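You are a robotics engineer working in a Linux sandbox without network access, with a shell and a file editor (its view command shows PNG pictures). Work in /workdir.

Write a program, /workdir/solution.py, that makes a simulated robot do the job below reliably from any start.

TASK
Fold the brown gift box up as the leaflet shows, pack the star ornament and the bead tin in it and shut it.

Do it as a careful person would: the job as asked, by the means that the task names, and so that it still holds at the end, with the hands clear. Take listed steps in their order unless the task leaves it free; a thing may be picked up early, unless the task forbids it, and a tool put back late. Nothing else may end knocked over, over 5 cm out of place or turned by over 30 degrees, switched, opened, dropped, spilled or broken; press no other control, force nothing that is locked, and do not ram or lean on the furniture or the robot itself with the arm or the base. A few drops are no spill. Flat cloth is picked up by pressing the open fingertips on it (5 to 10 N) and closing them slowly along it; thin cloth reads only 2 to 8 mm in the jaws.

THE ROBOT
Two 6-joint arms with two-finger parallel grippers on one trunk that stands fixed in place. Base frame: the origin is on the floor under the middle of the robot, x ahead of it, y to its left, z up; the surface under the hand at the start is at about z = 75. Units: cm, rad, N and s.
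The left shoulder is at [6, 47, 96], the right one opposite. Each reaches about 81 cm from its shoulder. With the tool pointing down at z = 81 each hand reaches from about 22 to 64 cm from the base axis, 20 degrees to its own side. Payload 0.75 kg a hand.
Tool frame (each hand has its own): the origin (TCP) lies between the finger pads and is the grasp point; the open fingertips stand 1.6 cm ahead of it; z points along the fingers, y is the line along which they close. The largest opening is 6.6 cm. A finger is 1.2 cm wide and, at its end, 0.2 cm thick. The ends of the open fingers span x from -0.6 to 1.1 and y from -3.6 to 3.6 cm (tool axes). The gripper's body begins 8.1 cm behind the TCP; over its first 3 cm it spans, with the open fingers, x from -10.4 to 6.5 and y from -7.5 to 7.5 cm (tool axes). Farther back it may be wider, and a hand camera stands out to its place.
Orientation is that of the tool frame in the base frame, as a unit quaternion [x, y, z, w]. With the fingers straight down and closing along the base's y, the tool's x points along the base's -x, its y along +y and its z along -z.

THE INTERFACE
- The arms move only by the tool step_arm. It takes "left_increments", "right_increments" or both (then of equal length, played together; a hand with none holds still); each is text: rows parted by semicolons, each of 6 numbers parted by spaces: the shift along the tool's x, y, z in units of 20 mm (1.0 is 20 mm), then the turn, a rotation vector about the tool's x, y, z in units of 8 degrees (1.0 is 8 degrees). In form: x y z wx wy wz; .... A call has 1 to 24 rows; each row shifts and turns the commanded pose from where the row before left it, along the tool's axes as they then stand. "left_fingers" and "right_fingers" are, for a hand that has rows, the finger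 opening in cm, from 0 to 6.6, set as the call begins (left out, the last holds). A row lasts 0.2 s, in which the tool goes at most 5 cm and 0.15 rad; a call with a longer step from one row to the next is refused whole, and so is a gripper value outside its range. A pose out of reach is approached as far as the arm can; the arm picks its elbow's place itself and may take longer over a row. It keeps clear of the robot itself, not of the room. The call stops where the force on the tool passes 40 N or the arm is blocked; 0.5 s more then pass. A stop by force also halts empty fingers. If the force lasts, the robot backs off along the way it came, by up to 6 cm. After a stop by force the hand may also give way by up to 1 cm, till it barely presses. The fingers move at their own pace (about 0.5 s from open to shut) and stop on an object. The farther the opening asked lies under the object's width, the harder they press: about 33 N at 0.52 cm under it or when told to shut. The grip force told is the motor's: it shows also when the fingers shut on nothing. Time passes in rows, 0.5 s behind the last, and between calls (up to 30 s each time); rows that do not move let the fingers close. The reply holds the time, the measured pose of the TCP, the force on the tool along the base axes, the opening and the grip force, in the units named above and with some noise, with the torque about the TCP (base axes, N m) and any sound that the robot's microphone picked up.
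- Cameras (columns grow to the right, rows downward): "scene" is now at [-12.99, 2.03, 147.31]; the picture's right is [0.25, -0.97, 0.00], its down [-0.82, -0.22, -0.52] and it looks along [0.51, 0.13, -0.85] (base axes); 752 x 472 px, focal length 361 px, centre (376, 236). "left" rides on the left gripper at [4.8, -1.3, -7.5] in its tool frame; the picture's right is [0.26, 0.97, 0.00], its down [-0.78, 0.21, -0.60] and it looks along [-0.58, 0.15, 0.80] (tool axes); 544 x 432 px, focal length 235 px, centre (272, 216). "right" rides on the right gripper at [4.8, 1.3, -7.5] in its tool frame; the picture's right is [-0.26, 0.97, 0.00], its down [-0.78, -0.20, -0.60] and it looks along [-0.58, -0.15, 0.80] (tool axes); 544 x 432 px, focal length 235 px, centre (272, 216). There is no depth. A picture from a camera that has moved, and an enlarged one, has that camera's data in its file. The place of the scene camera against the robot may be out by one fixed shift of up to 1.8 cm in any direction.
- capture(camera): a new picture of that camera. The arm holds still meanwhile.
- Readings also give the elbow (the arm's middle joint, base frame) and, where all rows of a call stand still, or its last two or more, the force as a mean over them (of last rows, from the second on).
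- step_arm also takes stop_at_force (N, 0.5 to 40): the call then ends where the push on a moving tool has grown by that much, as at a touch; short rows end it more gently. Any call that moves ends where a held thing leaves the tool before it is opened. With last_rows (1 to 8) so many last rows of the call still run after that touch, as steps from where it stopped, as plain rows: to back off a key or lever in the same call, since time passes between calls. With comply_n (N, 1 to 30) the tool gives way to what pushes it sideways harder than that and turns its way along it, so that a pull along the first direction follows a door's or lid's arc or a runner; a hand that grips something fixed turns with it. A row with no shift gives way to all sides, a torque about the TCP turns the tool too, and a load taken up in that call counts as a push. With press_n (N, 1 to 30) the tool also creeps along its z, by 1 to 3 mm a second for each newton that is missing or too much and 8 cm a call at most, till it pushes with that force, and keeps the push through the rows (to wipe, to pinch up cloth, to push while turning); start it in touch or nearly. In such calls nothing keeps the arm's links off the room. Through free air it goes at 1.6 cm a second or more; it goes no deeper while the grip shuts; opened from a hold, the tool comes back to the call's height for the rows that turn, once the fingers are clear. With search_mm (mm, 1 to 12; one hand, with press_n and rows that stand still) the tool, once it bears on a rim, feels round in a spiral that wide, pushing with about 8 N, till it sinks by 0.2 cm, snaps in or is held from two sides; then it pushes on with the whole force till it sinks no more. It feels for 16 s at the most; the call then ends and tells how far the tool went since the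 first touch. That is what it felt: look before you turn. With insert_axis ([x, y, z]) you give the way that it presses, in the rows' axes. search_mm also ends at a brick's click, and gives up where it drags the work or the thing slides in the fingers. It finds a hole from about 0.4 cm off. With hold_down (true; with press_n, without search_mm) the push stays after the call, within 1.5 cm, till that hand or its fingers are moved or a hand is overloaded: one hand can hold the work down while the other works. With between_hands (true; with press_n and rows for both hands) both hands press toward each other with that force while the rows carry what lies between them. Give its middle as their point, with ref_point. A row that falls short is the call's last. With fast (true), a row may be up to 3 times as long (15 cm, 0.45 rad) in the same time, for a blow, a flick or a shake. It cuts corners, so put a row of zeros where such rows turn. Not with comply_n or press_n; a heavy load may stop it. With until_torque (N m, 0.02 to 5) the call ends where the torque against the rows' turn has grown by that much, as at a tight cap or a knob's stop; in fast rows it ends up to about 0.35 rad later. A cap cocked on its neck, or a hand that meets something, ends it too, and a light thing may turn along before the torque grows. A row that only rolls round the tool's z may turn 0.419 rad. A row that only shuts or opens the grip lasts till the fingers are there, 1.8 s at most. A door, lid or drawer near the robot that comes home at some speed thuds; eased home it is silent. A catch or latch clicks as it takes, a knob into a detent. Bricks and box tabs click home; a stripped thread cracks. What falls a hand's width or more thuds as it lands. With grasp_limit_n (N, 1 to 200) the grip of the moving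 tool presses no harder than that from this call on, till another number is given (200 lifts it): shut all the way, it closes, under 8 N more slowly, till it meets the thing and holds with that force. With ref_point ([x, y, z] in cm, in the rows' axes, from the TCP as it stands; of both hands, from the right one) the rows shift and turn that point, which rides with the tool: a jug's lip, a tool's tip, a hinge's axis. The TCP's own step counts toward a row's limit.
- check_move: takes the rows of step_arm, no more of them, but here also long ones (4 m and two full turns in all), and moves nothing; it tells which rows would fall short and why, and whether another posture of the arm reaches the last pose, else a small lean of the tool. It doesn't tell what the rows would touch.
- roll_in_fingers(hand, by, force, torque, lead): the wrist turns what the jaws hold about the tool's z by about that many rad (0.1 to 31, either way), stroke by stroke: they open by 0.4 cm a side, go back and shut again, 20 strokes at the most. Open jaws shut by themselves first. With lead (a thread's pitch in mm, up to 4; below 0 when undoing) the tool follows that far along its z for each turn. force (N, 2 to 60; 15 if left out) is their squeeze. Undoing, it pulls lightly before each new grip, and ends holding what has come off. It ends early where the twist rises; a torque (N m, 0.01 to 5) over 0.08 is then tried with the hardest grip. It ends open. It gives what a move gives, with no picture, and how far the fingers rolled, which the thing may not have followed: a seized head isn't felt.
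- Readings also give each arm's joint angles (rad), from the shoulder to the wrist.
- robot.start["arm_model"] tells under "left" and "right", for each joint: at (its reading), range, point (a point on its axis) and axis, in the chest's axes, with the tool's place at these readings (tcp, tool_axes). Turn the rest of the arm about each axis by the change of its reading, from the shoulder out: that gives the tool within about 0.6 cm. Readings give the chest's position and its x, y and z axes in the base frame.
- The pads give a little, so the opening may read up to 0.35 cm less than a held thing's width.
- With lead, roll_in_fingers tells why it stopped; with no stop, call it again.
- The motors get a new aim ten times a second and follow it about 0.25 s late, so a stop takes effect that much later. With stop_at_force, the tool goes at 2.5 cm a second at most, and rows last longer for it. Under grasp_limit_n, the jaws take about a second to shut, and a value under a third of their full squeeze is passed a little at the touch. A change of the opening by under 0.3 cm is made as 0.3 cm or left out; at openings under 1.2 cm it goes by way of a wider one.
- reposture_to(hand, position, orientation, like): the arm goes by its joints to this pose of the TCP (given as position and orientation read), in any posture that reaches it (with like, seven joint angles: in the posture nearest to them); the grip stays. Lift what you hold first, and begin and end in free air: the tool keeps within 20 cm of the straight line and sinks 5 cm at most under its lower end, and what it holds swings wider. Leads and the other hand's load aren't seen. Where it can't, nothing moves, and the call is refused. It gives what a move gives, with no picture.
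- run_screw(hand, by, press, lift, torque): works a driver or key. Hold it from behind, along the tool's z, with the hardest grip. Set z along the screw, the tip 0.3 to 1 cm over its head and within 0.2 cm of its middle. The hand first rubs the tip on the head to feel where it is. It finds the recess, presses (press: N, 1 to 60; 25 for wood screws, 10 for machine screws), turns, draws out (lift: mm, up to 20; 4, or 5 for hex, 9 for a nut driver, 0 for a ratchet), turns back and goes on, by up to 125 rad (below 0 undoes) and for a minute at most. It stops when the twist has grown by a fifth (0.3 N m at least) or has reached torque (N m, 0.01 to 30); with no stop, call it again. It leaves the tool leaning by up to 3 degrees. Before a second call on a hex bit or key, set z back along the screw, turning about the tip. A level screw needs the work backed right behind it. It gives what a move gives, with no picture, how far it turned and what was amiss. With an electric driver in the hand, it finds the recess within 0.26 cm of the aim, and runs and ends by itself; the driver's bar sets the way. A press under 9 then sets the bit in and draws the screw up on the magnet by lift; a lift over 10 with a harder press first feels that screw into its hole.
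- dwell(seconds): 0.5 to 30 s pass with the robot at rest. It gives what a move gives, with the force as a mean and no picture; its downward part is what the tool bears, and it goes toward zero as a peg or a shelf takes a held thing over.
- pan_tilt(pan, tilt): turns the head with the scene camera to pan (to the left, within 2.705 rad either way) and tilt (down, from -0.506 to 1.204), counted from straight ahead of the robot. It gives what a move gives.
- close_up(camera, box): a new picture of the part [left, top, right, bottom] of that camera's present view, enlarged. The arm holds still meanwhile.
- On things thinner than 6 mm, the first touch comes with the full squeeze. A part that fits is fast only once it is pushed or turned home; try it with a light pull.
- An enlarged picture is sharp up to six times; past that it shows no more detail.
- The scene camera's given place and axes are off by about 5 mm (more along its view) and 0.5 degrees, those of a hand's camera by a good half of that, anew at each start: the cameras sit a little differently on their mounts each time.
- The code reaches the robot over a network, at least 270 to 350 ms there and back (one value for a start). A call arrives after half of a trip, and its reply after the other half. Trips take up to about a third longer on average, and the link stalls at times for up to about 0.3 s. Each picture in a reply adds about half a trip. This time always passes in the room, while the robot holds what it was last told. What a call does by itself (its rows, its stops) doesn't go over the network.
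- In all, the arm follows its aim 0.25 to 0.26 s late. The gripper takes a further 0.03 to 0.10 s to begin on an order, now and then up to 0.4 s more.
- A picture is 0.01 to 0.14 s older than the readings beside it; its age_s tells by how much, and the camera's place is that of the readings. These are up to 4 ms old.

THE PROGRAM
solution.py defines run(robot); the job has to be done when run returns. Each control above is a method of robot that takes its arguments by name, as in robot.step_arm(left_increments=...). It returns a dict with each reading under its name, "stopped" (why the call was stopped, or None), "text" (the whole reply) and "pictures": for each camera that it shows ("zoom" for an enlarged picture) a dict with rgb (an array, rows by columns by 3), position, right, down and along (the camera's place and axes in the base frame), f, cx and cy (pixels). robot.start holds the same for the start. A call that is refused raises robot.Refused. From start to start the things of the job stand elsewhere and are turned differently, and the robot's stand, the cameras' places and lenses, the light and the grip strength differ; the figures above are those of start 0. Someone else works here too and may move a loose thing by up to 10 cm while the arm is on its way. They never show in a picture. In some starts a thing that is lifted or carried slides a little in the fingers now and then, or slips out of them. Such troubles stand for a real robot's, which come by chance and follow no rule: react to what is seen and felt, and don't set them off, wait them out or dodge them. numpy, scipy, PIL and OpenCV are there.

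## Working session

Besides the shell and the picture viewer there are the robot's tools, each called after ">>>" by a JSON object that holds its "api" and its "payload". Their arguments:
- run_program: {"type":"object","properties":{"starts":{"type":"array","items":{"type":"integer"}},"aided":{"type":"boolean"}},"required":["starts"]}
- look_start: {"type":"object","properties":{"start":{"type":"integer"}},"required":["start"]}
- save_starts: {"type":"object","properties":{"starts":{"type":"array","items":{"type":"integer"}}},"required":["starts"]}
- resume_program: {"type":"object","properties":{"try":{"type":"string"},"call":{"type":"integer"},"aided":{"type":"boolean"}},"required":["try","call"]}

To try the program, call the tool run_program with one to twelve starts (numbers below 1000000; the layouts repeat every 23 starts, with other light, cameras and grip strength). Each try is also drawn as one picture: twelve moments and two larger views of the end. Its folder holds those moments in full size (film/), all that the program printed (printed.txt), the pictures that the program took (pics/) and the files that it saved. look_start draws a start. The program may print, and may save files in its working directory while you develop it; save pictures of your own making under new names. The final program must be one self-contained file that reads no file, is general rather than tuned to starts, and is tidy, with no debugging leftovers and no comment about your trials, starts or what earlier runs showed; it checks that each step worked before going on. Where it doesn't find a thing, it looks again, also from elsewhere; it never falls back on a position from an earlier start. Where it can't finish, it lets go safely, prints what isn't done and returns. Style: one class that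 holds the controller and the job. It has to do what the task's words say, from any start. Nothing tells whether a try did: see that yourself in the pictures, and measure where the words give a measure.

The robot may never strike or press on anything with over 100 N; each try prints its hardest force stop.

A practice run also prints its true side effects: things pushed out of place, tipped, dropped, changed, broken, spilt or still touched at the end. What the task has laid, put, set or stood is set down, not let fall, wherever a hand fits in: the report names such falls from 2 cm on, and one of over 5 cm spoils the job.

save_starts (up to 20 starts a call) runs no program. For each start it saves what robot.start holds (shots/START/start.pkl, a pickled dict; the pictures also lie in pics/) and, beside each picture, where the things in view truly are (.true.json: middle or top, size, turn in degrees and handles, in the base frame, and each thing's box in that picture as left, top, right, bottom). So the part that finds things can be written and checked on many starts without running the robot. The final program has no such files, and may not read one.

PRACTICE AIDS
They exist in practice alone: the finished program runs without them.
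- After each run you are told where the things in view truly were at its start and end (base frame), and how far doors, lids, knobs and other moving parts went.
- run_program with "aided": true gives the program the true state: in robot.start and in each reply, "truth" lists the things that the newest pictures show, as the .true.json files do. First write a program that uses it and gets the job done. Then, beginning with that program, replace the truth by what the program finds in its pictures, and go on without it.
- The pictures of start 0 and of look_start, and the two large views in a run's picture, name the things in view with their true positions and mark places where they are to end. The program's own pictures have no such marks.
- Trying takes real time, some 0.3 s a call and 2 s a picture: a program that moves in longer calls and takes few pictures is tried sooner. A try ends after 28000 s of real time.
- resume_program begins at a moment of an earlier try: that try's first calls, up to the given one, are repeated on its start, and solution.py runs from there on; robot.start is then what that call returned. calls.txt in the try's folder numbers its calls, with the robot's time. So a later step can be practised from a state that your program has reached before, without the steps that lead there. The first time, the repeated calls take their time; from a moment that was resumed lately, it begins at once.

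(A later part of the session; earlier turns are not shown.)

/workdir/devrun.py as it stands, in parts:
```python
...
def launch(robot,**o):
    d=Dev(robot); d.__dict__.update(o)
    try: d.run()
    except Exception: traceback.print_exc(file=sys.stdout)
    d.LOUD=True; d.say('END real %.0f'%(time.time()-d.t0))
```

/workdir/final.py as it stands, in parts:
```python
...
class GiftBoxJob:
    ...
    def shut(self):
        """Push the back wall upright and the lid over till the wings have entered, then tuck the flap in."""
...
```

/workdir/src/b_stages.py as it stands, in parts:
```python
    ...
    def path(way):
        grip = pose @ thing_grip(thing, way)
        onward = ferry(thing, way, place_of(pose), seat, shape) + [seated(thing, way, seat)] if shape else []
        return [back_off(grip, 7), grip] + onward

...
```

>>> {"api": "resume_program", "payload": {"try": "079_start85", "call": 710, "aided": true}}

```text
start 85: the program ran to its end; ended at 1797 s after 138 calls; force stops 0; side effects: none; picture: runs/081_start85/film.png
truly, at the start (base frame, cm): brown gift box middle [50.5, -13.9, 75.1], turned -178.0 degrees; star ornament middle [44.9, 14.8, 76.4], turned -86.0 degrees; brown gift box inside top [50.5, -14.1, 75.3], turned -178.0 degrees; bead tin middle [54.1, 13.9, 76.4], turned -96.0 degrees; brown gift box right back ear middle [40.8, -25.0, 75.1], turned to 0.0 degrees (shut 90.0, open 0.0); brown gift box back wall middle [51.0, -24.6, 75.1], turned to -0.0 degrees (shut 90.0, open 0.0); brown gift box right lid wing middle [42.2, -35.5, 75.1], turned to 0.0 degrees (shut 90.0, open 0.0); brown gift box right side middle [40.3, -14.3, 75.1], turned to -0.0 degrees (shut 90.0, open 0.0); brown gift box lid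 middle [51.4, -34.8, 75.1], turned to 0.0 degrees (shut 90.0, open 0.0); brown gift box left back ear middle [61.2, -24.2, 75.1], turned to 0.0 degrees (shut 90.0, open 0.0); brown gift box left lid wing middle [60.5, -34.8, 75.1], turned to 0.0 degrees (shut 90.0, open 0.0); brown gift box right front ear middle [39.9, -3.6, 75.1], turned to -0.0 degrees (shut 90.0, open 0.0); paint dabber middle [44.0, -49.5, 78.9], turned 90.0 degrees; brown gift box lid flap middle [51.8, -44.5, 75.1], turned to 0.0 degrees (shut 90.0, open 0.0); brown gift box left side middle [60.7, -13.5, 75.1], turned to -0.0 degrees (shut 90.0, open 0.0); brown gift box front wall middle [50.1, -3.2, 75.1], turned to -0.0 degrees (shut 90.0, open 0.0)
truly, at the end (base frame, cm): brown gift box middle [40.3, -6.3, 75.1], turned -171.0 degrees; brown gift box inside top [40.3, -6.5, 75.3], turned -171.0 degrees; paint dabber middle [44.0, -49.5, 78.9], turned 90.0 degrees; folded yellow t-shirt middle [45.0, 31.5, 78.1], turned -89.0 degrees; folded red t-shirt middle [46.0, 31.9, 76.0], turned -91.0 degrees; brown gift box right back ear middle [36.7, -14.8, 77.7], turned to 89.4 degrees (shut 90.0, open 0.0); orange beaker middle [54.0, -51.0, 77.3], turned 90.0 degrees; brown gift box back wall middle [41.5, -14.5, 77.7], turned to 87.5 degrees (shut 90.0, open 0.0); brown gift box right lid wing middle [33.2, -7.8, 78.2], turned to 89.8 degrees (shut 90.0, open 0.0); brown gift box right side middle [32.7, -7.5, 77.7], turned to 89.4 degrees (shut 90.0, open 0.0)
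truly, parts that move: brown gift box right back ear turns from 90 (shut) to 0 (open) degrees: 0 at the start, 0 to 89.5 on the way, 89.4 at the end; brown gift box back wall turns from 90 (shut) to 0 (open) degrees: -0 at the start, -0 to 88.4 on the way, 87.5 at the end; brown gift box right lid wing turns from 90 (shut) to 0 (open) degrees: 0 at the start, 0 to 89.9 on the way, 89.8 at the end; brown gift box right side turns from 90 (shut) to 0 (open) degrees: -0 at the start, -0 to 89.6 on the way, 89.4 at the end; brown gift box lid turns from 90 (shut) to 0 (open) degrees: 0 at the start, 0 to 92.8 on the way, 92.8 at the end; brown gift box left back ear turns from 90 (shut) to 0 (open) degrees: 0 at the start, 0 to 89.5 on the way, 89.5 at the end; brown gift box left lid wing turns from 90 (shut) to 0 (open) degrees: 0 at the start, 0 to 88 on the way, 87.9 at the end; brown gift box right front ear turns from 90 (shut) to 0 (open) degrees: -0 at the start, -0 to 90 on the way, 89.6 at the end
Trying to shut the lid: the right arm cannot reach that far.
The box is folded, packed and shut.
[848 1796s] END real 214
```

```bash
cd /workdir && awk '/BEGIN shut/{p=1} p' runs/081_start85/log.txt | cut -c1-250 | sed -E 's/l op 0.00[^F]*F \[[^]]*\]//'
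```

```text
[773 1681s] BEGIN shut [40.6 -6.1  8.2] cost 0.9 ['right 0 0', 'left 0 0 -60 0', 'left 0 0']
[773 1681s] bear left 0.0 0.0 -60.0 0.0
[776 1696s] fit 87 ls 0s true [40.4 -6.4  8. ] perr [0.2 0.3 0.2]  | Rf=90(+4)
[778 1700s]   move 
[779 1701s]   move 
[780 1702s]   move 
[782 1704s] peek 4 go [40.4 -6.4  8. ] 2 top=93 inner=88 | 
[785 1710s] peek 5 go [40.4 -6.4  8. ] 0  | 
[787 1715s]   move 
[788 1716s]   move 
[789 1717s]   move 
[791 1718s] peek 6 go [40.4 -6.4  8. ] 0  | 
[793 1724s] fit 88 r 0s true [40.3 -6.4  8. ] perr [0.2 0.3 0.2]  | Rf=90(+4)
[795 1726s]   move  r op 5.38/0 r60.9 tip [  0.02 -20.3    9.99] miss [ 0.  -0.1 -0.2] F [1 0 1]
[796 1727s]   move  r op 5.38/0 r61.6 tip [ -0.02 -20.18  10.2 ] miss [-0.  -0.   0.1] F [-2  0  1]
[798 1729s] peek 7 go [40.3 -6.4  8. ] 0  |  r op 5.38/0 r61.4 tip [  0.1  -19.63  10.45] miss [ 0.1 -0.2 -0.1] F [ 2 -1 -2]
[800 1732s] peek 8 go [40.3 -6.4  8. ] 0 back=44 lid=40 |  r op 5.38/0 r66.7 tip [ -0.1  -14.07  10.2 ] miss [-0.1  0.  -0.1] F [-4 -1  2]
[802 1735s] peek 9 go [40.3 -6.4  8. ] 0 back=54 lid=45 |  r op 5.38/0 r66.1 tip [  0.07 -11.59   6.95] miss [ 0.1  0.  -0. ] F [-2 -1  2]
[804 1737s] peek 10 go [40.3 -6.4  8. ] 0 back=63 lid=53 |  r op 5.38/0 r65.8 tip [-0.08 -9.64  6.37] miss [-0.1  0.1 -0.1] F [-3 -1  2]
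[806 1739s] peek 11 go [40.3 -6.4  8. ] 0 back=75 lid=50 Rb=89 Lb=89 |  r op 5.41/0 r65.6 tip [-0.15 -8.19  6.17] miss [-0.1  0.  -0.3] F [-2 -2  2]
[808 1741s] peek 12 go [40.3 -6.4  8. ] 0 back=86 lid=47 |  r op 5.41/0 r66.0 tip [-0.37 -7.39  5.43] miss [-0.4  0.  -0.7] F [-3 -3  2]
[810 1742s] peek 13 go [40.3 -6.4  8. ] 0 back=88 lid=52 |  r op 5.38/0 r59.3 tip [-0.44 -6.97  5.2 ] miss [-0.4  0.1 -0.7] F [ 0 -1 -3]
[812 1744s] peek 14 go [40.3 -6.4  8. ] 0 lid=61 |  r op 5.38/1 r54.1 tip [-0.46 -6.79  4.89] miss [-0.5  0.  -0.6] F [ 0 -2 -2]
[814 1746s] peek 15 go [40.3 -6.4  8. ] 0 lid=68 |  r op 5.41/1 r49.6 tip [-0.42 -6.71  4.59] miss [-0.4 -0.1 -0.5] F [-1 -2  1]
[816 1747s] peek 16 go [40.3 -6.4  8. ] 0  |  r op 5.41/1 r49.4 tip [-0.43 -6.72  4.6 ] miss [-0.4 -0.1 -0.5] F [0 0 2]
[818 1750s] peek 17 go [40.3 -6.4  8. ] 0  |  r op 5.41/0 r49.4 tip [-0.43 -6.74  4.61] miss [-0.4 -0.1 -0.5] F [0 1 2]
[821 1754s] fit 89 ls 1s true [40.3 -6.4  8. ] perr [0.2 0.4 0.6]  | lid=69(-0) Rf=90(+4) Lb=90(-3)
[824 1758s] peek 18 go [40.3 -6.4  8. ] 0  | r op 5.38/0 r49.1 tip [-0.39 -6.8   4.55] miss [-0.4 -0.2 -0.6] F [-5 -1  2] l op 3.41/0 r-40.2 tip [ 0.01  6.54 10.46] miss [ 0.  -0.1  0.1] F [-1  3  2]
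[826 1760s] peek 19 go [40.4 -6.4  8. ] 0 flap=88 | r op 5.38/0 r49.4 tip [-0.31 -6.76  4.62] miss [-0.3 -0.1 -0.5] F [-2 -2  2] l op 3.43/0 r-40.3 tip [0.05 5.54 9.87] miss [ 0.1 -0.1  0. ] F [-1  5  1]
[828 1762s] peek 20 go [40.3 -6.3  8. ] 0 back=85 lid=73 flap=112 | r op 5.41/0 r49.4 tip [-0.31 -6.71  4.63] miss [-0.3 -0.1 -0.5] F [-2 -4  0] l op 3.43/1 r-40.2 tip [-0.23  4.41  9.71] miss [-0.2 -0.4  0.2] F [-3  6  2]
[830 1764s] peek 21 go [40.2 -6.3  9. ] 0 lid=79 flap=107 | r op 5.41/0 r49.4 tip [-0.36 -6.68  4.63] miss [-0.4 -0.  -0.5] F [-3 -2  1] l op 3.43/0 r-40.3 tip [-0.45  4.87  7.97] miss [-0.4 -0.4 -0.1] F [0 2 1]
[832 1765s] peek 22 go [40.2 -6.3  9. ] 0 lid=82 | r op 5.41/1 r49.3 tip [-0.37 -6.66  4.63] miss [-0.4 -0.  -0.5] F [-1 -3  1] l op 3.43/1 r-40.1 tip [-0.48  5.08  7.12] miss [-0.5 -0.4 -0.1] F [1 1 2]
[834 1767s] peek 23 go [40.2 -6.3  9. ] 0 lid=84 | r op 5.41/0 r49.3 tip [-0.38 -6.65  4.63] miss [-0.4 -0.  -0.5] F [ 0 -3  1] l op 3.43/1 r-40.2 tip [-0.51  5.01  6.61] miss [-0.5 -0.5  0.1] F [0 3 2]
[836 1770s] peek 24 go [40.3 -6.3  9. ] 0 back=87 lid=86 flap=91 | r op 5.38/0 r49.4 tip [-0.3  -6.81  4.58] miss [-0.3 -0.2 -0.5] F [-1  0  0] l op 3.43/1 r-14.8 tip [-0.2   6.3   6.42] miss [-0.2  0.  -0.6] F [-2  4  2]
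[838 1775s] peek 25 go [40.3 -6.3  9. ] 0 lid=93 flap=87 | r op 5.38/0 r49.2 tip [-0.33 -6.84  4.53] miss [-0.3 -0.2 -0.6] F [0 1 1] l op 3.41/0 r0.5 tip [-0.07  6.32  5.25] miss [-0.1  0.1 -0.2] F [-1  5 10]
[841 1782s] peek 26 go [40.3 -6.3  9. ] 0  | r op 5.38/0 r61.4 tip [ -0.02 -20.09  10.1 ] miss [-0.  -0.1 -0.1] F [ 0  1 -3]
[848 1796s] fit 90 slr 9s true [40.3 -6.3  9. ] perr [0.2 0.2 0.1]  | back=88(+0) lid=93(-3) flap=87(+4) Rs=89(+3) Rf=90(+5)
[848 1796s] END real 214
```

```bash
cd /workdir
cat > solution.py <<'EOF'
import sys; sys.path.insert(0,'/workdir')
from devrun import launch
def run(robot):
    launch(robot,REPAIR=False)
EOF
```

```text
(no output)
```

>>> {"api": "run_program", "payload": {"starts": [94,95,96,97,100,103,104,109,111,112,113,114], "aided": true}}

```text
start 94: the program ran to its end; ended at 1558 s after 685 calls; force stops 0; side effects: none; picture: runs/082_start94/film.png
truly, at the start (base frame, cm): brown gift box middle [44.9, -12.9, 75.1], turned -170.0 degrees; star ornament middle [35.8, 12.6, 76.4], turned -78.0 degrees; brown gift box inside top [45.0, -13.1, 75.3], turned -170.0 degrees; bead tin middle [45.1, 12.9, 76.4], turned -88.0 degrees; brown gift box right side middle [34.8, -14.6, 75.1], turned to -0.0 degrees (shut 90.0, open 0.0); ornament board middle [40.6, 12.8, 75.3], turned -88.0 degrees; brown gift box right back ear middle [36.6, -25.1, 75.1], turned to 0.0 degrees (shut 90.0, open 0.0); brown gift box right front ear middle [33.1, -4.0, 75.1], turned to -0.0 degrees (shut 90.0, open 0.0); folded yellow t-shirt middle [40.0, 31.5, 78.1], turned -89.0 degrees; brown gift box inner wall middle [42.2, 3.4, 75.1], turned to 0.0 degrees (shut 90.0, open 0.0); brown gift box back wall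 middle [46.7, -23.5, 75.1], turned to -0.0 degrees (shut 90.0, open 0.0); brown gift box wall top middle [42.7, 0.5, 75.1], turned to -0.0 degrees (shut 90.0, open 0.0); folded red t-shirt middle [41.0, 32.0, 76.0], turned -91.0 degrees; brown gift box front wall middle [43.1, -2.3, 75.1], turned to -0.0 degrees (shut 90.0, open 0.0); brown gift box right lid wing middle [39.4, -35.4, 75.1], turned to 0.0 degrees (shut 90.0, open 0.0); brown gift box lid middle [48.4, -33.5, 75.1], turned to 0.0 degrees (shut 90.0, open 0.0)
truly, at the end (base frame, cm): brown gift box middle [38.5, -5.2, 75.1], turned -171.0 degrees; brown gift box inside top [38.5, -5.3, 75.3], turned -171.0 degrees; paint dabber middle [39.0, -49.5, 78.9], turned 90.0 degrees; folded yellow t-shirt middle [40.0, 31.5, 78.1], turned -89.0 degrees; folded red t-shirt middle [41.0, 32.0, 76.0], turned -91.0 degrees; orange beaker middle [49.0, -51.0, 77.3], turned 90.0 degrees; brown gift box right back ear middle [35.0, -13.7, 77.7], turned to 89.5 degrees (shut 90.0, open 0.0); brown gift box back wall middle [39.8, -13.3, 77.7], turned to 87.5 degrees (shut 90.0, open 0.0); ornament board middle [40.6, 12.8, 75.3], turned -88.0 degrees; brown gift box right lid wing middle [31.4, -6.7, 78.2], turned to 88.9 degrees (shut 90.0, open 0.0); brown gift box right side middle [31.0, -6.4, 77.7], turned to 90.7 degrees (shut 90.0, open 0.0)
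truly, parts that move: brown gift box right side turns from 90 (shut) to 0 (open) degrees: -0 at the start, -0.1 to 137.5 on the way, 90.7 at the end; brown gift box right back ear turns from 90 (shut) to 0 (open) degrees: 0 at the start, -4.2 to 147.3 on the way, 89.5 at the end; brown gift box right front ear turns from 90 (shut) to 0 (open) degrees: -0 at the start, -4 to 146.5 on the way, 89.6 at the end; brown gift box inner wall turns from 90 (shut) to 0 (open) degrees: 0 at the start, 0 to 131 on the way, 89.2 at the end; brown gift box back wall turns from 90 (shut) to 0 (open) degrees: -0 at the start, -2.3 to 90.5 on the way, 87.5 at the end; brown gift box wall top turns from 90 (shut) to 0 (open) degrees: -0 at the start, -0 to 93.1 on the way, 90 at the end; brown gift box front wall turns from 90 (shut) to 0 (open) degrees: -0 at the start, -3.1 to 91.2 on the way, 89.4 at the end; brown gift box right lid wing turns from 90 (shut) to 0 (open) degrees: 0 at the start, 0 to 152.1 on the way, 88.9 at the end
The box is folded, packed and shut.
[685 1557s] END real 1264

start 95: the program ran to its end; ended at 1440 s after 667 calls; force stops 0; side effects: none; picture: runs/082_start95/film.png
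truly, at the start (base frame, cm): brown gift box middle [41.7, -22.1, 75.1], turned -147.0 degrees; star ornament middle [38.1, 6.4, 76.4], turned -69.0 degrees; brown gift box inside top [41.8, -22.3, 75.3], turned -147.0 degrees; bead tin middle [47.2, 8.3, 76.4], turned -79.0 degrees; ornament board middle [42.8, 7.4, 75.3], turned -79.0 degrees; brown gift box inner wall middle [32.7, -8.3, 75.1], turned to 0.0 degrees (shut 90.0, open 0.0); brown gift box wall top middle [34.3, -10.7, 75.1], turned to -0.0 degrees (shut 90.0, open 0.0); brown gift box left front ear middle [44.4, -7.5, 75.1], turned to -0.0 degrees (shut 90.0, open 0.0); brown gift box right side middle [33.2, -27.7, 75.1], turned to -0.0 degrees (shut 90.0, open 0.0); brown gift box right front ear middle [27.3, -18.7, 75.1], turned to -0.0 degrees (shut 90.0, open 0.0); brown gift box front wall middle [35.9, -13.1, 75.1], turned to -0.0 degrees (shut 90.0, open 0.0); folded yellow t-shirt middle [40.0, 26.5, 78.1], turned -89.0 degrees; brown gift box right back ear middle [39.1, -36.6, 75.1], turned to 0.0 degrees (shut 90.0, open 0.0); brown gift box back wall middle [47.6, -31.1, 75.1], turned to -0.0 degrees (shut 90.0, open 0.0); folded red t-shirt middle [41.0, 26.9, 76.0], turned -91.0 degrees; brown gift box left side middle [50.3, -16.5, 75.1], turned to -0.0 degrees (shut 90.0, open 0.0)
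truly, at the end (base frame, cm): brown gift box middle [35.1, -9.6, 75.1], turned -177.0 degrees; brown gift box inside top [35.1, -9.7, 75.3], turned -177.0 degrees; paint dabber middle [39.0, -54.5, 78.9], turned 90.0 degrees; folded yellow t-shirt middle [40.0, 26.5, 78.1], turned -89.0 degrees; folded red t-shirt middle [41.0, 26.9, 76.0], turned -91.0 degrees; brown gift box right back ear middle [30.7, -17.6, 77.7], turned to 89.5 degrees (shut 90.0, open 0.0); brown gift box back wall middle [35.4, -17.8, 77.7], turned to 87.7 degrees (shut 90.0, open 0.0); orange beaker middle [49.0, -56.0, 77.3], turned 90.0 degrees; brown gift box lid middle [35.1, -10.3, 79.9], turned to 94.8 degrees (shut 90.0, open 0.0); brown gift box right lid wing middle [27.8, -10.4, 77.9], turned to 88.2 degrees (shut 90.0, open 0.0); brown gift box right side middle [27.5, -9.9, 77.7], turned to 90.5 degrees (shut 90.0, open 0.0); brown gift box left lid wing middle [42.4, -9.7, 77.9], turned to 88.0 degrees (shut 90.0, open 0.0)
truly, parts that move: brown gift box inner wall turns from 90 (shut) to 0 (open) degrees: 0 at the start, 0 to 134.4 on the way, 85.6 at the end; brown gift box wall top turns from 90 (shut) to 0 (open) degrees: -0 at the start, -0.1 to 94.8 on the way, 93.6 at the end; brown gift box left front ear turns from 90 (shut) to 0 (open) degrees: -0 at the start, -0.2 to 148.2 on the way, 89.6 at the end; brown gift box right side turns from 90 (shut) to 0 (open) degrees: -0 at the start, -0 to 135.8 on the way, 90.5 at the end; brown gift box right front ear turns from 90 (shut) to 0 (open) degrees: -0 at the start, -1.7 to 143.5 on the way, 89.6 at the end; brown gift box front wall turns from 90 (shut) to 0 (open) degrees: -0 at the start, -2.1 to 90.7 on the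 way, 89.5 at the end; brown gift box right back ear turns from 90 (shut) to 0 (open) degrees: 0 at the start, -1.8 to 148.3 on the way, 89.5 at the end; brown gift box back wall turns from 90 (shut) to 0 (open) degrees: -0 at the start, -1.5 to 90.5 on the way, 87.7 at the end
The box is folded, packed and shut.
[667 1439s] END real 1211

start 96: the program ran to its end; ended at 1465 s after 634 calls; force stops 0; side effects: none; picture: runs/082_start96/film.png
truly, at the start (base frame, cm): brown gift box middle [43.4, -6.1, 75.1], turned 166.0 degrees; star ornament middle [37.6, 19.4, 76.4], turned -81.0 degrees; brown gift box inside top [43.4, -6.3, 75.3], turned 166.0 degrees; bead tin middle [46.8, 19.3, 76.4], turned -91.0 degrees; folded yellow t-shirt middle [40.0, 36.5, 78.1], turned -89.0 degrees; ornament board middle [42.3, 19.4, 75.3], turned -91.0 degrees; folded red t-shirt middle [41.0, 37.0, 76.0], turned -91.0 degrees; brown gift box right back ear middle [30.9, -14.0, 75.1], turned to 0.0 degrees (shut 90.0, open 0.0); brown gift box right side middle [33.5, -3.7, 75.1], turned to -0.0 degrees (shut 90.0, open 0.0); brown gift box right front ear middle [36.1, 6.8, 75.1], turned to -0.0 degrees (shut 90.0, open 0.0); brown gift box back wall middle [40.8, -16.5, 75.1], turned to -0.0 degrees (shut 90.0, open 0.0); brown gift box inner wall middle [47.4, 9.9, 75.1], turned to 0.0 degrees (shut 90.0, open 0.0); brown gift box right lid wing middle [29.4, -24.5, 75.1], turned to 0.0 degrees (shut 90.0, open 0.0); brown gift box wall top middle [46.7, 7.1, 75.1], turned to -0.0 degrees (shut 90.0, open 0.0); brown gift box front wall middle [46.0, 4.3, 75.1], turned to -0.0 degrees (shut 90.0, open 0.0); brown gift box lid middle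 [38.4, -26.4, 75.1], turned to 0.0 degrees (shut 90.0, open 0.0)
truly, at the end (base frame, cm): brown gift box middle [37.2, -1.4, 75.1], turned -172.0 degrees; brown gift box inside top [37.2, -1.6, 75.3], turned -172.0 degrees; paint dabber middle [39.0, -44.5, 78.9], turned 90.0 degrees; folded yellow t-shirt middle [40.0, 36.5, 78.1], turned -89.0 degrees; folded red t-shirt middle [41.0, 37.0, 76.0], turned -91.0 degrees; orange beaker middle [49.0, -46.0, 77.3], turned 90.0 degrees; ornament board middle [42.3, 19.4, 75.3], turned -91.0 degrees; brown gift box wall top middle [36.1, 6.4, 80.3], turned to 90.3 degrees (shut 90.0, open 0.0); brown gift box back wall middle [38.4, -9.6, 77.7], turned to 87.5 degrees (shut 90.0, open 0.0)
truly, parts that move: brown gift box right back ear turns from 90 (shut) to 0 (open) degrees: 0 at the start, -3.6 to 147.7 on the way, 89.5 at the end; brown gift box right side turns from 90 (shut) to 0 (open) degrees: -0 at the start, -0 to 137.1 on the way, 90.6 at the end; brown gift box right front ear turns from 90 (shut) to 0 (open) degrees: -0 at the start, -3.4 to 141.8 on the way, 89.6 at the end; brown gift box back wall turns from 90 (shut) to 0 (open) degrees: -0 at the start, -1.4 to 90.5 on the way, 87.5 at the end; brown gift box inner wall turns from 90 (shut) to 0 (open) degrees: 0 at the start, 0 to 132.9 on the way, 88.9 at the end; brown gift box right lid wing turns from 90 (shut) to 0 (open) degrees: 0 at the start, 0 to 151.8 on the way, 88.9 at the end; brown gift box wall top turns from 90 (shut) to 0 (open) degrees: -0 at the start, -0.1 to 93.9 on the way, 90.3 at the end; brown gift box front wall turns from 90 (shut) to 0 (open) degrees: -0 at the start, -1 to 90.7 on the way, 89.4 at the end
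The box is folded, packed and shut.
[634 1464s] END real 1295

start 97: the program ran to its end; ended at 1295 s after 553 calls; force stops 0; side effects: gift box on the floor; picture: runs/082_start97/film.png
truly, at the start (base frame, cm): brown gift box middle [45.4, -0.1, 75.1], turned 172.0 degrees; star ornament middle [35.3, 29.1, 76.4], turned -75.0 degrees; brown gift box inside top [45.4, -0.2, 75.3], turned 172.0 degrees; bead tin middle [44.5, 30.0, 76.4], turned -85.0 degrees; brown gift box right side middle [35.3, 1.4, 75.1], turned to -0.0 degrees (shut 90.0, open 0.0); brown gift box right back ear middle [33.7, -9.1, 75.1], turned to 0.0 degrees (shut 90.0, open 0.0); brown gift box back wall middle [43.8, -10.7, 75.1], turned to -0.0 degrees (shut 90.0, open 0.0); folded yellow t-shirt middle [40.0, 46.5, 78.1], turned -89.0 degrees; brown gift box right front ear middle [36.9, 12.1, 75.1], turned to -0.0 degrees (shut 90.0, open 0.0); brown gift box right lid wing middle [33.2, -19.8, 75.1], turned to 0.0 degrees (shut 90.0, open 0.0); ornament board middle [40.0, 29.6, 75.3], turned -85.0 degrees; brown gift box front wall middle [47.0, 10.5, 75.1], turned to -0.0 degrees (shut 90.0, open 0.0); folded red t-shirt middle [41.0, 46.9, 76.0], turned -91.0 degrees; brown gift box lid middle [42.3, -20.8, 75.1], turned to 0.0 degrees (shut 90.0, open 0.0); brown gift box wall top middle [47.4, 13.4, 75.1], turned to -0.0 degrees (shut 90.0, open 0.0); brown gift box left side middle [55.5, -1.6, 75.1], turned to -0.0 degrees (shut 90.0, open 0.0)
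truly, at the end (base frame, cm): brown gift box middle [41.2, 48.0, 8.7], turned -35.0 degrees; star ornament middle [35.3, 29.1, 76.4], turned -75.0 degrees; bead tin middle [44.5, 30.0, 76.4], turned -85.0 degrees; folded yellow t-shirt middle [40.0, 46.5, 78.1], turned -89.0 degrees; paint dabber middle [39.0, -34.5, 78.9], turned 90.0 degrees; folded red t-shirt middle [41.0, 46.9, 76.0], turned -91.0 degrees; ornament board middle [40.0, 29.6, 75.3], turned -85.0 degrees; orange beaker middle [49.0, -36.0, 77.3], turned 90.0 degrees
truly, parts that move: brown gift box right side turns from 90 (shut) to 0 (open) degrees: -0 at the start, -0 to 137.8 on the way, 81.9 at the end; brown gift box right back ear turns from 90 (shut) to 0 (open) degrees: 0 at the start, -4.5 to 147.1 on the way, 85.1 at the end; brown gift box back wall turns from 90 (shut) to 0 (open) degrees: -0 at the start, -1.2 to 88.5 on the way, 33.9 at the end; brown gift box right front ear turns from 90 (shut) to 0 (open) degrees: -0 at the start, -4.3 to 148.1 on the way, 84.9 at the end; brown gift box right lid wing turns from 90 (shut) to 0 (open) degrees: 0 at the start, 0 to 152.3 on the way, 89.5 at the end; brown gift box front wall turns from 90 (shut) to 0 (open) degrees: -0 at the start, -1.1 to 90.6 on the way, 87.5 at the end; brown gift box lid turns from 90 (shut) to 0 (open) degrees: 0 at the start, -0.8 to 47.4 on the way, 20.4 at the end; brown gift box wall top turns from 90 (shut) to 0 (open) degrees: -0 at the start, -0 to 81 on the way, 40.3 at the end
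Trying to fold the flap in: the box has moved.
Stopped: the box is not to be seen.
Not done: fold the flap in; pack the star ornament; pack the bead tin; shut the lid
[553 1294s] END real 1185

start 100: the program ran to its end; ended at 1404 s after 628 calls; force stops 0; side effects: none; picture: runs/082_start100/film.png
truly, at the start (base frame, cm): brown gift box middle [48.7, -3.2, 75.1], turned 179.0 degrees; star ornament middle [36.1, 23.2, 76.4], turned -79.0 degrees; brown gift box inside top [48.7, -3.3, 75.3], turned 179.0 degrees; bead tin middle [45.3, 23.5, 76.4], turned -89.0 degrees; brown gift box right back ear middle [38.2, -13.6, 75.1], turned to 0.0 degrees (shut 90.0, open 0.0); brown gift box right side middle [38.5, -3.0, 75.1], turned to -0.0 degrees (shut 90.0, open 0.0); brown gift box back wall middle [48.4, -13.9, 75.1], turned to -0.0 degrees (shut 90.0, open 0.0); brown gift box right lid wing middle [39.0, -24.2, 75.1], turned to 0.0 degrees (shut 90.0, open 0.0); brown gift box right front ear middle [38.7, 7.8, 75.1], turned to -0.0 degrees (shut 90.0, open 0.0); brown gift box lid middle [48.2, -24.1, 75.1], turned to 0.0 degrees (shut 90.0, open 0.0); brown gift box front wall middle [48.9, 7.6, 75.1], turned to -0.0 degrees (shut 90.0, open 0.0); brown gift box wall top middle [49.0, 10.4, 75.1], turned to -0.0 degrees (shut 90.0, open 0.0); brown gift box left back ear middle [58.6, -14.1, 75.1], turned to 0.0 degrees (shut 90.0, open 0.0); brown gift box left side middle [58.9, -3.4, 75.1], turned to -0.0 degrees (shut 90.0, open 0.0); ornament board middle [40.9, 23.3, 75.3], turned -89.0 degrees; folded yellow t-shirt middle [40.0, 41.5, 78.1], turned -89.0 degrees
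truly, at the end (base frame, cm): brown gift box middle [27.5, 35.7, 82.2], turned 174.0 degrees; star ornament middle [24.2, 13.5, 76.1], turned -70.0 degrees; brown gift box inside top [27.4, 35.5, 82.2], turned 174.0 degrees; bead tin middle [45.4, 23.5, 76.4], turned -89.0 degrees; brown gift box wall top middle [27.0, 40.5, 93.2], turned to 40.9 degrees (shut 90.0, open 0.0); brown gift box inner wall middle [26.9, 38.2, 92.0], turned to 73.9 degrees (shut 90.0, open 0.0); brown gift box front wall middle [27.3, 41.1, 90.5], turned to 53.4 degrees (shut 90.0, open 0.0); brown gift box right front ear middle [22.3, 39.9, 89.4], turned to 87.2 degrees (shut 90.0, open 0.0); brown gift box right side middle [19.3, 34.8, 83.3], turned to 84.7 degrees (shut 90.0, open 0.0); brown gift box left side middle [34.9, 33.1, 84.7], turned to 85.3 degrees (shut 90.0, open 0.0); brown gift box right back ear middle [21.9, 28.6, 78.0], turned to 85.1 degrees (shut 90.0, open 0.0); brown gift box left back ear middle [31.9, 27.5, 78.9], turned to 84.9 degrees (shut 90.0, open 0.0); folded yellow t-shirt middle [40.2, 41.5, 78.1], turned -91.0 degrees; paint dabber middle [39.0, -39.5, 78.9], turned 90.0 degrees; brown gift box back wall middle [27.1, 27.5, 75.9], turned to 32.7 degrees (shut 90.0, open 0.0); folded red t-shirt middle [41.0, 42.0, 76.0], turned -91.0 degrees
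truly, parts that move: brown gift box right back ear turns from 90 (shut) to 0 (open) degrees: 0 at the start, -6.1 to 147.2 on the way, 85.1 at the end; brown gift box right side turns from 90 (shut) to 0 (open) degrees: -0 at the start, -0 to 138.8 on the way, 84.7 at the end; brown gift box back wall turns from 90 (shut) to 0 (open) degrees: -0 at the start, -1.4 to 43 on the way, 32.7 at the end; brown gift box right lid wing turns from 90 (shut) to 0 (open) degrees: 0 at the start, 0 to 152.9 on the way, 90 at the end; brown gift box right front ear turns from 90 (shut) to 0 (open) degrees: -0 at the start, -5.9 to 148 on the way, 87.2 at the end; brown gift box lid turns from 90 (shut) to 0 (open) degrees: 0 at the start, -0.7 to 48.8 on the way, 12 at the end; brown gift box front wall turns from 90 (shut) to 0 (open) degrees: -0 at the start, -0.6 to 90.7 on the way, 53.4 at the end; brown gift box wall top turns from 90 (shut) to 0 (open) degrees: -0 at the start, -0.1 to 82.3 on the way, 40.9 at the end
Trying to fold the left side up: the finger has missed the edge.
Trying to pack the star ornament: the box has moved.
Stopped: the box is not to be seen.
Not done: pack the star ornament; pack the bead tin; shut the lid
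[628 1404s] END real 1266

start 103: the program ran to its end; ended at 1593 s after 706 calls; force stops 0; side effects: none; picture: runs/082_start103/film.png
truly, at the start (base frame, cm): brown gift box middle [44.2, -23.8, 75.1], turned -158.0 degrees; star ornament middle [44.8, 4.0, 76.4], turned -87.0 degrees; brown gift box inside top [44.2, -23.9, 75.3], turned -158.0 degrees; bead tin middle [54.0, 2.8, 76.4], turned -97.0 degrees; brown gift box back wall middle [48.2, -33.7, 75.1], turned to -0.0 degrees (shut 90.0, open 0.0); brown gift box right back ear middle [38.8, -37.5, 75.1], turned to 0.0 degrees (shut 90.0, open 0.0); brown gift box lid middle [52.1, -43.2, 75.1], turned to 0.0 degrees (shut 90.0, open 0.0); brown gift box right lid wing middle [43.7, -46.9, 75.1], turned to 0.0 degrees (shut 90.0, open 0.0); brown gift box left back ear middle [57.7, -29.8, 75.1], turned to 0.0 degrees (shut 90.0, open 0.0); brown gift box right side middle [34.7, -27.6, 75.1], turned to -0.0 degrees (shut 90.0, open 0.0); brown gift box left lid wing middle [60.7, -40.0, 75.1], turned to 0.0 degrees (shut 90.0, open 0.0); brown gift box left side middle [53.6, -19.9, 75.1], turned to -0.0 degrees (shut 90.0, open 0.0); brown gift box lid flap middle [55.7, -52.2, 75.1], turned to 0.0 degrees (shut 90.0, open 0.0); paint dabber middle [39.0, -59.5, 78.9], turned 90.0 degrees; brown gift box front wall middle [40.1, -13.8, 75.1], turned to -0.0 degrees (shut 90.0, open 0.0); orange beaker middle [49.0, -61.0, 77.3], turned 90.0 degrees
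truly, at the end (base frame, cm): brown gift box middle [34.2, -10.5, 75.1], turned 175.0 degrees; brown gift box inside top [34.2, -10.6, 75.3], turned 175.0 degrees; paint dabber middle [39.0, -59.5, 78.9], turned 90.0 degrees; brown gift box right back ear middle [28.7, -17.8, 77.7], turned to 89.5 degrees (shut 90.0, open 0.0); folded yellow t-shirt middle [40.0, 21.5, 78.1], turned -89.0 degrees; brown gift box back wall middle [33.4, -18.7, 77.7], turned to 87.6 degrees (shut 90.0, open 0.0); folded red t-shirt middle [41.0, 21.9, 76.0], turned -91.0 degrees; brown gift box lid middle [34.1, -11.2, 79.9], turned to 94.6 degrees (shut 90.0, open 0.0); orange beaker middle [49.0, -61.0, 77.3], turned 90.0 degrees; brown gift box right lid wing middle [27.0, -10.3, 78.0], turned to 89.1 degrees (shut 90.0, open 0.0); brown gift box right side middle [26.6, -9.8, 77.7], turned to 89.7 degrees (shut 90.0, open 0.0); brown gift box left lid wing middle [41.3, -11.6, 78.0], turned to 90.3 degrees (shut 90.0, open 0.0); brown gift box left side middle [41.8, -11.2, 77.7], turned to 89.7 degrees (shut 90.0, open 0.0)
truly, parts that move: brown gift box back wall turns from 90 (shut) to 0 (open) degrees: -0 at the start, -1.5 to 90.5 on the way, 87.6 at the end; brown gift box right back ear turns from 90 (shut) to 0 (open) degrees: 0 at the start, -1.4 to 147.8 on the way, 89.5 at the end; brown gift box lid turns from 90 (shut) to 0 (open) degrees: 0 at the start, -0.8 to 94.6 on the way, 94.6 at the end; brown gift box right lid wing turns from 90 (shut) to 0 (open) degrees: 0 at the start, 0 to 152 on the way, 89.1 at the end; brown gift box left back ear turns from 90 (shut) to 0 (open) degrees: 0 at the start, -0.9 to 148.2 on the way, 89.5 at the end; brown gift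 box right side turns from 90 (shut) to 0 (open) degrees: -0 at the start, -0 to 133.1 on the way, 89.7 at the end; brown gift box left lid wing turns from 90 (shut) to 0 (open) degrees: 0 at the start, 0 to 154.6 on the way, 90.3 at the end; brown gift box left side turns from 90 (shut) to 0 (open) degrees: -0 at the start, -0 to 135 on the way, 89.7 at the end
The box is folded, packed and shut.
[706 1592s] END real 1286

start 104: the program ran to its end; ended at 1711 s after 775 calls; force stops 0; side effects: none; picture: runs/082_start104/film.png
truly, at the start (base frame, cm): brown gift box middle [42.5, 2.8, 75.1], turned 151.0 degrees; star ornament middle [40.2, 30.5, 76.4], turned -80.0 degrees; brown gift box inside top [42.4, 2.7, 75.3], turned 151.0 degrees; bead tin middle [49.5, 30.5, 76.4], turned -90.0 degrees; brown gift box back wall middle [37.3, -6.6, 75.1], turned to -0.0 degrees (shut 90.0, open 0.0); brown gift box right back ear middle [28.4, -1.6, 75.1], turned to 0.0 degrees (shut 90.0, open 0.0); brown gift box right side middle [33.5, 7.7, 75.1], turned to -0.0 degrees (shut 90.0, open 0.0); folded yellow t-shirt middle [40.0, 46.5, 78.1], turned -89.0 degrees; brown gift box lid middle [32.4, -15.5, 75.1], turned to 0.0 degrees (shut 90.0, open 0.0); folded red t-shirt middle [41.0, 46.9, 76.0], turned -91.0 degrees; brown gift box right lid wing middle [24.2, -11.4, 75.1], turned to 0.0 degrees (shut 90.0, open 0.0); brown gift box left back ear middle [46.3, -11.4, 75.1], turned to 0.0 degrees (shut 90.0, open 0.0); brown gift box left side middle [51.4, -2.0, 75.1], turned to -0.0 degrees (shut 90.0, open 0.0); brown gift box front wall middle [47.6, 12.3, 75.1], turned to -0.0 degrees (shut 90.0, open 0.0); brown gift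 box right front ear middle [38.6, 17.2, 75.1], turned to -0.0 degrees (shut 90.0, open 0.0); brown gift box left lid wing middle [40.3, -20.2, 75.1], turned to 0.0 degrees (shut 90.0, open 0.0)
truly, at the end (base frame, cm): brown gift box middle [41.7, 7.6, 75.1], turned -172.0 degrees; brown gift box inside top [41.7, 7.4, 75.3], turned -172.0 degrees; folded yellow t-shirt middle [40.0, 46.5, 78.1], turned -89.0 degrees; paint dabber middle [39.0, -34.5, 78.9], turned 90.0 degrees; folded red t-shirt middle [41.0, 46.9, 76.0], turned -91.0 degrees; ornament board middle [45.0, 30.5, 75.3], turned -90.0 degrees; orange beaker middle [49.0, -36.0, 77.3], turned 90.0 degrees; brown gift box wall top middle [40.7, 15.4, 80.3], turned to 89.2 degrees (shut 90.0, open 0.0); brown gift box front wall middle [40.6, 15.7, 77.7], turned to 89.4 degrees (shut 90.0, open 0.0); brown gift box inner wall middle [40.7, 15.0, 77.7], turned to 90.0 degrees (shut 90.0, open 0.0); brown gift box lid flap middle [40.8, 14.5, 77.9], turned to 86.4 degrees (shut 90.0, open 0.0); brown gift box right side middle [34.1, 6.6, 77.7], turned to 89.4 degrees (shut 90.0, open 0.0); brown gift box right lid wing middle [34.6, 6.2, 78.2], turned to 89.6 degrees (shut 90.0, open 0.0)
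truly, parts that move: brown gift box back wall turns from 90 (shut) to 0 (open) degrees: -0 at the start, -2 to 90.5 on the way, 87.6 at the end; brown gift box right back ear turns from 90 (shut) to 0 (open) degrees: 0 at the start, -5.7 to 147.8 on the way, 89.4 at the end; brown gift box right side turns from 90 (shut) to 0 (open) degrees: -0 at the start, -0 to 138.6 on the way, 89.4 at the end; brown gift box lid turns from 90 (shut) to 0 (open) degrees: 0 at the start, -0.9 to 93.4 on the way, 93.3 at the end; brown gift box right lid wing turns from 90 (shut) to 0 (open) degrees: 0 at the start, 0 to 153.3 on the way, 89.6 at the end; brown gift box left back ear turns from 90 (shut) to 0 (open) degrees: 0 at the start, 0 to 144.6 on the way, 89.5 at the end; brown gift box left side turns from 90 (shut) to 0 (open) degrees: -0 at the start, -0 to 131.7 on the way, 89.4 at the end; brown gift box front wall turns from 90 (shut) to 0 (open) degrees: -0 at the start, -1.4 to 90.6 on the way, 89.4 at the end
The box is folded, packed and shut.
[775 1710s] END real 1382

start 109: the program ran to its end; ended at 1631 s after 753 calls; force stops 0; side effects: none; picture: runs/082_start109/film.png
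truly, at the start (base frame, cm): brown gift box middle [42.8, -9.6, 75.1], turned -151.0 degrees; star ornament middle [44.9, 20.0, 76.4], turned -81.0 degrees; brown gift box inside top [42.9, -9.7, 75.3], turned -151.0 degrees; bead tin middle [54.2, 19.9, 76.4], turned -91.0 degrees; folded yellow t-shirt middle [40.0, 36.5, 78.1], turned -89.0 degrees; ornament board middle [49.7, 20.0, 75.3], turned -91.0 degrees; folded red t-shirt middle [41.0, 36.9, 76.0], turned -91.0 degrees; brown gift box right front ear middle [28.7, -5.0, 75.1], turned to -0.0 degrees (shut 90.0, open 0.0); brown gift box right side middle [33.9, -14.5, 75.1], turned to -0.0 degrees (shut 90.0, open 0.0); brown gift box inner wall middle [35.0, 4.9, 75.1], turned to 0.0 degrees (shut 90.0, open 0.0); brown gift box front wall middle [37.7, -0.2, 75.1], turned to -0.0 degrees (shut 90.0, open 0.0); brown gift box wall top middle [36.3, 2.4, 75.1], turned to -0.0 degrees (shut 90.0, open 0.0); brown gift box left front ear middle [46.6, 4.7, 75.1], turned to -0.0 degrees (shut 90.0, open 0.0); brown gift box right back ear middle [39.0, -23.8, 75.1], turned to 0.0 degrees (shut 90.0, open 0.0); brown gift box back wall middle [48.0, -19.0, 75.1], turned to -0.0 degrees (shut 90.0, open 0.0); brown gift box left side middle [51.8, -4.7, 75.1], turned to -0.0 degrees (shut 90.0, open 0.0)
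truly, at the end (base frame, cm): brown gift box middle [42.2, -2.7, 75.1], turned -172.0 degrees; star ornament middle [39.2, -2.5, 76.1], turned -119.0 degrees; brown gift box inside top [42.2, -2.8, 75.3], turned -172.0 degrees; bead tin middle [45.8, -1.9, 76.1], turned -94.0 degrees; paint dabber middle [39.0, -44.5, 78.9], turned 90.0 degrees; folded yellow t-shirt middle [40.0, 36.5, 78.1], turned -89.0 degrees; folded red t-shirt middle [41.0, 36.9, 76.0], turned -91.0 degrees; orange beaker middle [49.0, -46.0, 77.3], turned 90.0 degrees; brown gift box right lid wing middle [36.1, -11.6, 86.4], turned to 89.9 degrees (shut 90.0, open 0.0); brown gift box lid flap middle [43.1, -9.9, 95.7], turned to 25.1 degrees (shut 90.0, open 0.0); brown gift box lid middle [43.5, -12.6, 86.5], turned to 52.7 degrees (shut 90.0, open 0.0); brown gift box right back ear middle [38.5, -11.2, 77.7], turned to 87.0 degrees (shut 90.0, open 0.0); ornament board middle [49.7, 20.0, 75.3], turned -91.0 degrees; brown gift box back wall middle [43.5, -12.4, 77.1], turned to 48.6 degrees (shut 90.0, open 0.0); brown gift box left lid wing middle [50.4, -9.7, 86.4], turned to 88.0 degrees (shut 90.0, open 0.0)
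truly, parts that move: brown gift box right front ear turns from 90 (shut) to 0 (open) degrees: -0 at the start, -3.1 to 148 on the way, 89.6 at the end; brown gift box right side turns from 90 (shut) to 0 (open) degrees: -0 at the start, -0 to 136.9 on the way, 90 at the end; brown gift box inner wall turns from 90 (shut) to 0 (open) degrees: 0 at the start, 0 to 135.7 on the way, 100.7 at the end; brown gift box front wall turns from 90 (shut) to 0 (open) degrees: -0 at the start, -0.9 to 90.6 on the way, 89.6 at the end; brown gift box wall top turns from 90 (shut) to 0 (open) degrees: -0 at the start, -0.1 to 91.8 on the way, 78.3 at the end; brown gift box left front ear turns from 90 (shut) to 0 (open) degrees: -0 at the start, -3.8 to 145.6 on the way, 89.6 at the end; brown gift box right back ear turns from 90 (shut) to 0 (open) degrees: 0 at the start, -3.3 to 148.1 on the way, 87 at the end; brown gift box back wall turns from 90 (shut) to 0 (open) degrees: -0 at the start, -1.3 to 90.5 on the way, 48.6 at the end
Trying to shut the lid: the right arm cannot reach that far.
Trying to shut the lid: the right arm cannot reach that far.
Trying to shut the lid: the right arm cannot reach that far.
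Trying to shut the lid: the right arm cannot reach that far.
Trying to shut the lid: the right arm cannot reach that far.
Trying to shut the lid: the right arm cannot reach that far.
Not done: shut the lid
[753 1631s] END real 1370

start 111: the program ran to its end; ended at 1396 s after 636 calls; force stops 0; side effects: none; picture: runs/082_start111/film.png
truly, at the start (base frame, cm): brown gift box middle [45.6, 3.5, 75.1], turned -168.0 degrees; star ornament middle [39.9, 29.6, 76.4], turned -85.0 degrees; brown gift box inside top [45.6, 3.3, 75.3], turned -168.0 degrees; bead tin middle [49.1, 28.8, 76.4], turned -95.0 degrees; brown gift box right side middle [35.6, 1.3, 75.1], turned to -0.0 degrees (shut 90.0, open 0.0); brown gift box right back ear middle [37.9, -9.1, 75.1], turned to 0.0 degrees (shut 90.0, open 0.0); brown gift box right front ear middle [33.3, 11.8, 75.1], turned to -0.0 degrees (shut 90.0, open 0.0); brown gift box back wall middle [47.9, -7.0, 75.1], turned to -0.0 degrees (shut 90.0, open 0.0); brown gift box front wall middle [43.3, 14.0, 75.1], turned to -0.0 degrees (shut 90.0, open 0.0); ornament board middle [44.6, 29.2, 75.3], turned -95.0 degrees; brown gift box inner wall middle [42.1, 19.6, 75.1], turned to 0.0 degrees (shut 90.0, open 0.0); brown gift box right lid wing middle [41.2, -19.2, 75.1], turned to 0.0 degrees (shut 90.0, open 0.0); brown gift box wall top middle [42.7, 16.8, 75.1], turned to -0.0 degrees (shut 90.0, open 0.0); folded yellow t-shirt middle [40.0, 46.5, 78.1], turned -89.0 degrees; brown gift box left side middle [55.6, 5.7, 75.1], turned to -0.0 degrees (shut 90.0, open 0.0); brown gift box lid middle [50.1, -17.0, 75.1], turned to 0.0 degrees (shut 90.0, open 0.0)
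truly, at the end (base frame, cm): brown gift box middle [41.0, 37.1, 79.3], turned -8.0 degrees; star ornament middle [39.9, 29.6, 76.4], turned -85.0 degrees; brown gift box inside top [41.0, 37.3, 79.5], turned -8.0 degrees; bead tin middle [49.1, 28.8, 76.4], turned -95.0 degrees; brown gift box left lid wing middle [36.1, 53.7, 89.6], turned to 90.0 degrees (shut 90.0, open 0.0); brown gift box left side middle [33.1, 38.3, 81.8], turned to 82.5 degrees (shut 90.0, open 0.0); brown gift box left back ear middle [37.0, 45.9, 82.2], turned to 84.5 degrees (shut 90.0, open 0.0); brown gift box lid flap middle [43.9, 57.6, 96.1], turned to 65.2 degrees (shut 90.0, open 0.0); brown gift box left front ear middle [34.8, 29.8, 82.2], turned to 83.3 degrees (shut 90.0, open 0.0); brown gift box lid middle [43.4, 54.0, 88.2], turned to 20.6 degrees (shut 90.0, open 0.0); brown gift box inner wall middle [39.8, 28.5, 84.7], turned to 69.8 degrees (shut 90.0, open 0.0); brown gift box wall top middle [39.4, 26.1, 83.7], turned to 41.4 degrees (shut 90.0, open 0.0); brown gift box back wall middle [42.5, 47.3, 80.7], turned to 32.6 degrees (shut 90.0, open 0.0); folded yellow t-shirt middle [40.0, 46.5, 78.1], turned -89.0 degrees; brown gift box front wall middle [39.6, 27.5, 81.4], turned to 53.2 degrees (shut 90.0, open 0.0); brown gift box right lid wing middle [50.4, 51.6, 89.6], turned to 89.6 degrees (shut 90.0, open 0.0)
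truly, parts that move: brown gift box right side turns from 90 (shut) to 0 (open) degrees: -0 at the start, -0 to 134.3 on the way, 82.6 at the end; brown gift box right back ear turns from 90 (shut) to 0 (open) degrees: 0 at the start, -0.1 to 148.6 on the way, 86.3 at the end; brown gift box right front ear turns from 90 (shut) to 0 (open) degrees: -0 at the start, -0.3 to 148 on the way, 83.1 at the end; brown gift box back wall turns from 90 (shut) to 0 (open) degrees: -0 at the start, -1.5 to 88.5 on the way, 32.6 at the end; brown gift box front wall turns from 90 (shut) to 0 (open) degrees: -0 at the start, -1.5 to 90.7 on the way, 53.2 at the end; brown gift box inner wall turns from 90 (shut) to 0 (open) degrees: 0 at the start, 0 to 138 on the way, 69.8 at the end; brown gift box right lid wing turns from 90 (shut) to 0 (open) degrees: 0 at the start, 0 to 152.3 on the way, 89.6 at the end; brown gift box wall top turns from 90 (shut) to 0 (open) degrees: -0 at the start, -0.1 to 83.4 on the way, 41.4 at the end
Trying to fold the flap in: the box is not to be seen.
Trying to fold the flap in: the left arm cannot reach that far.
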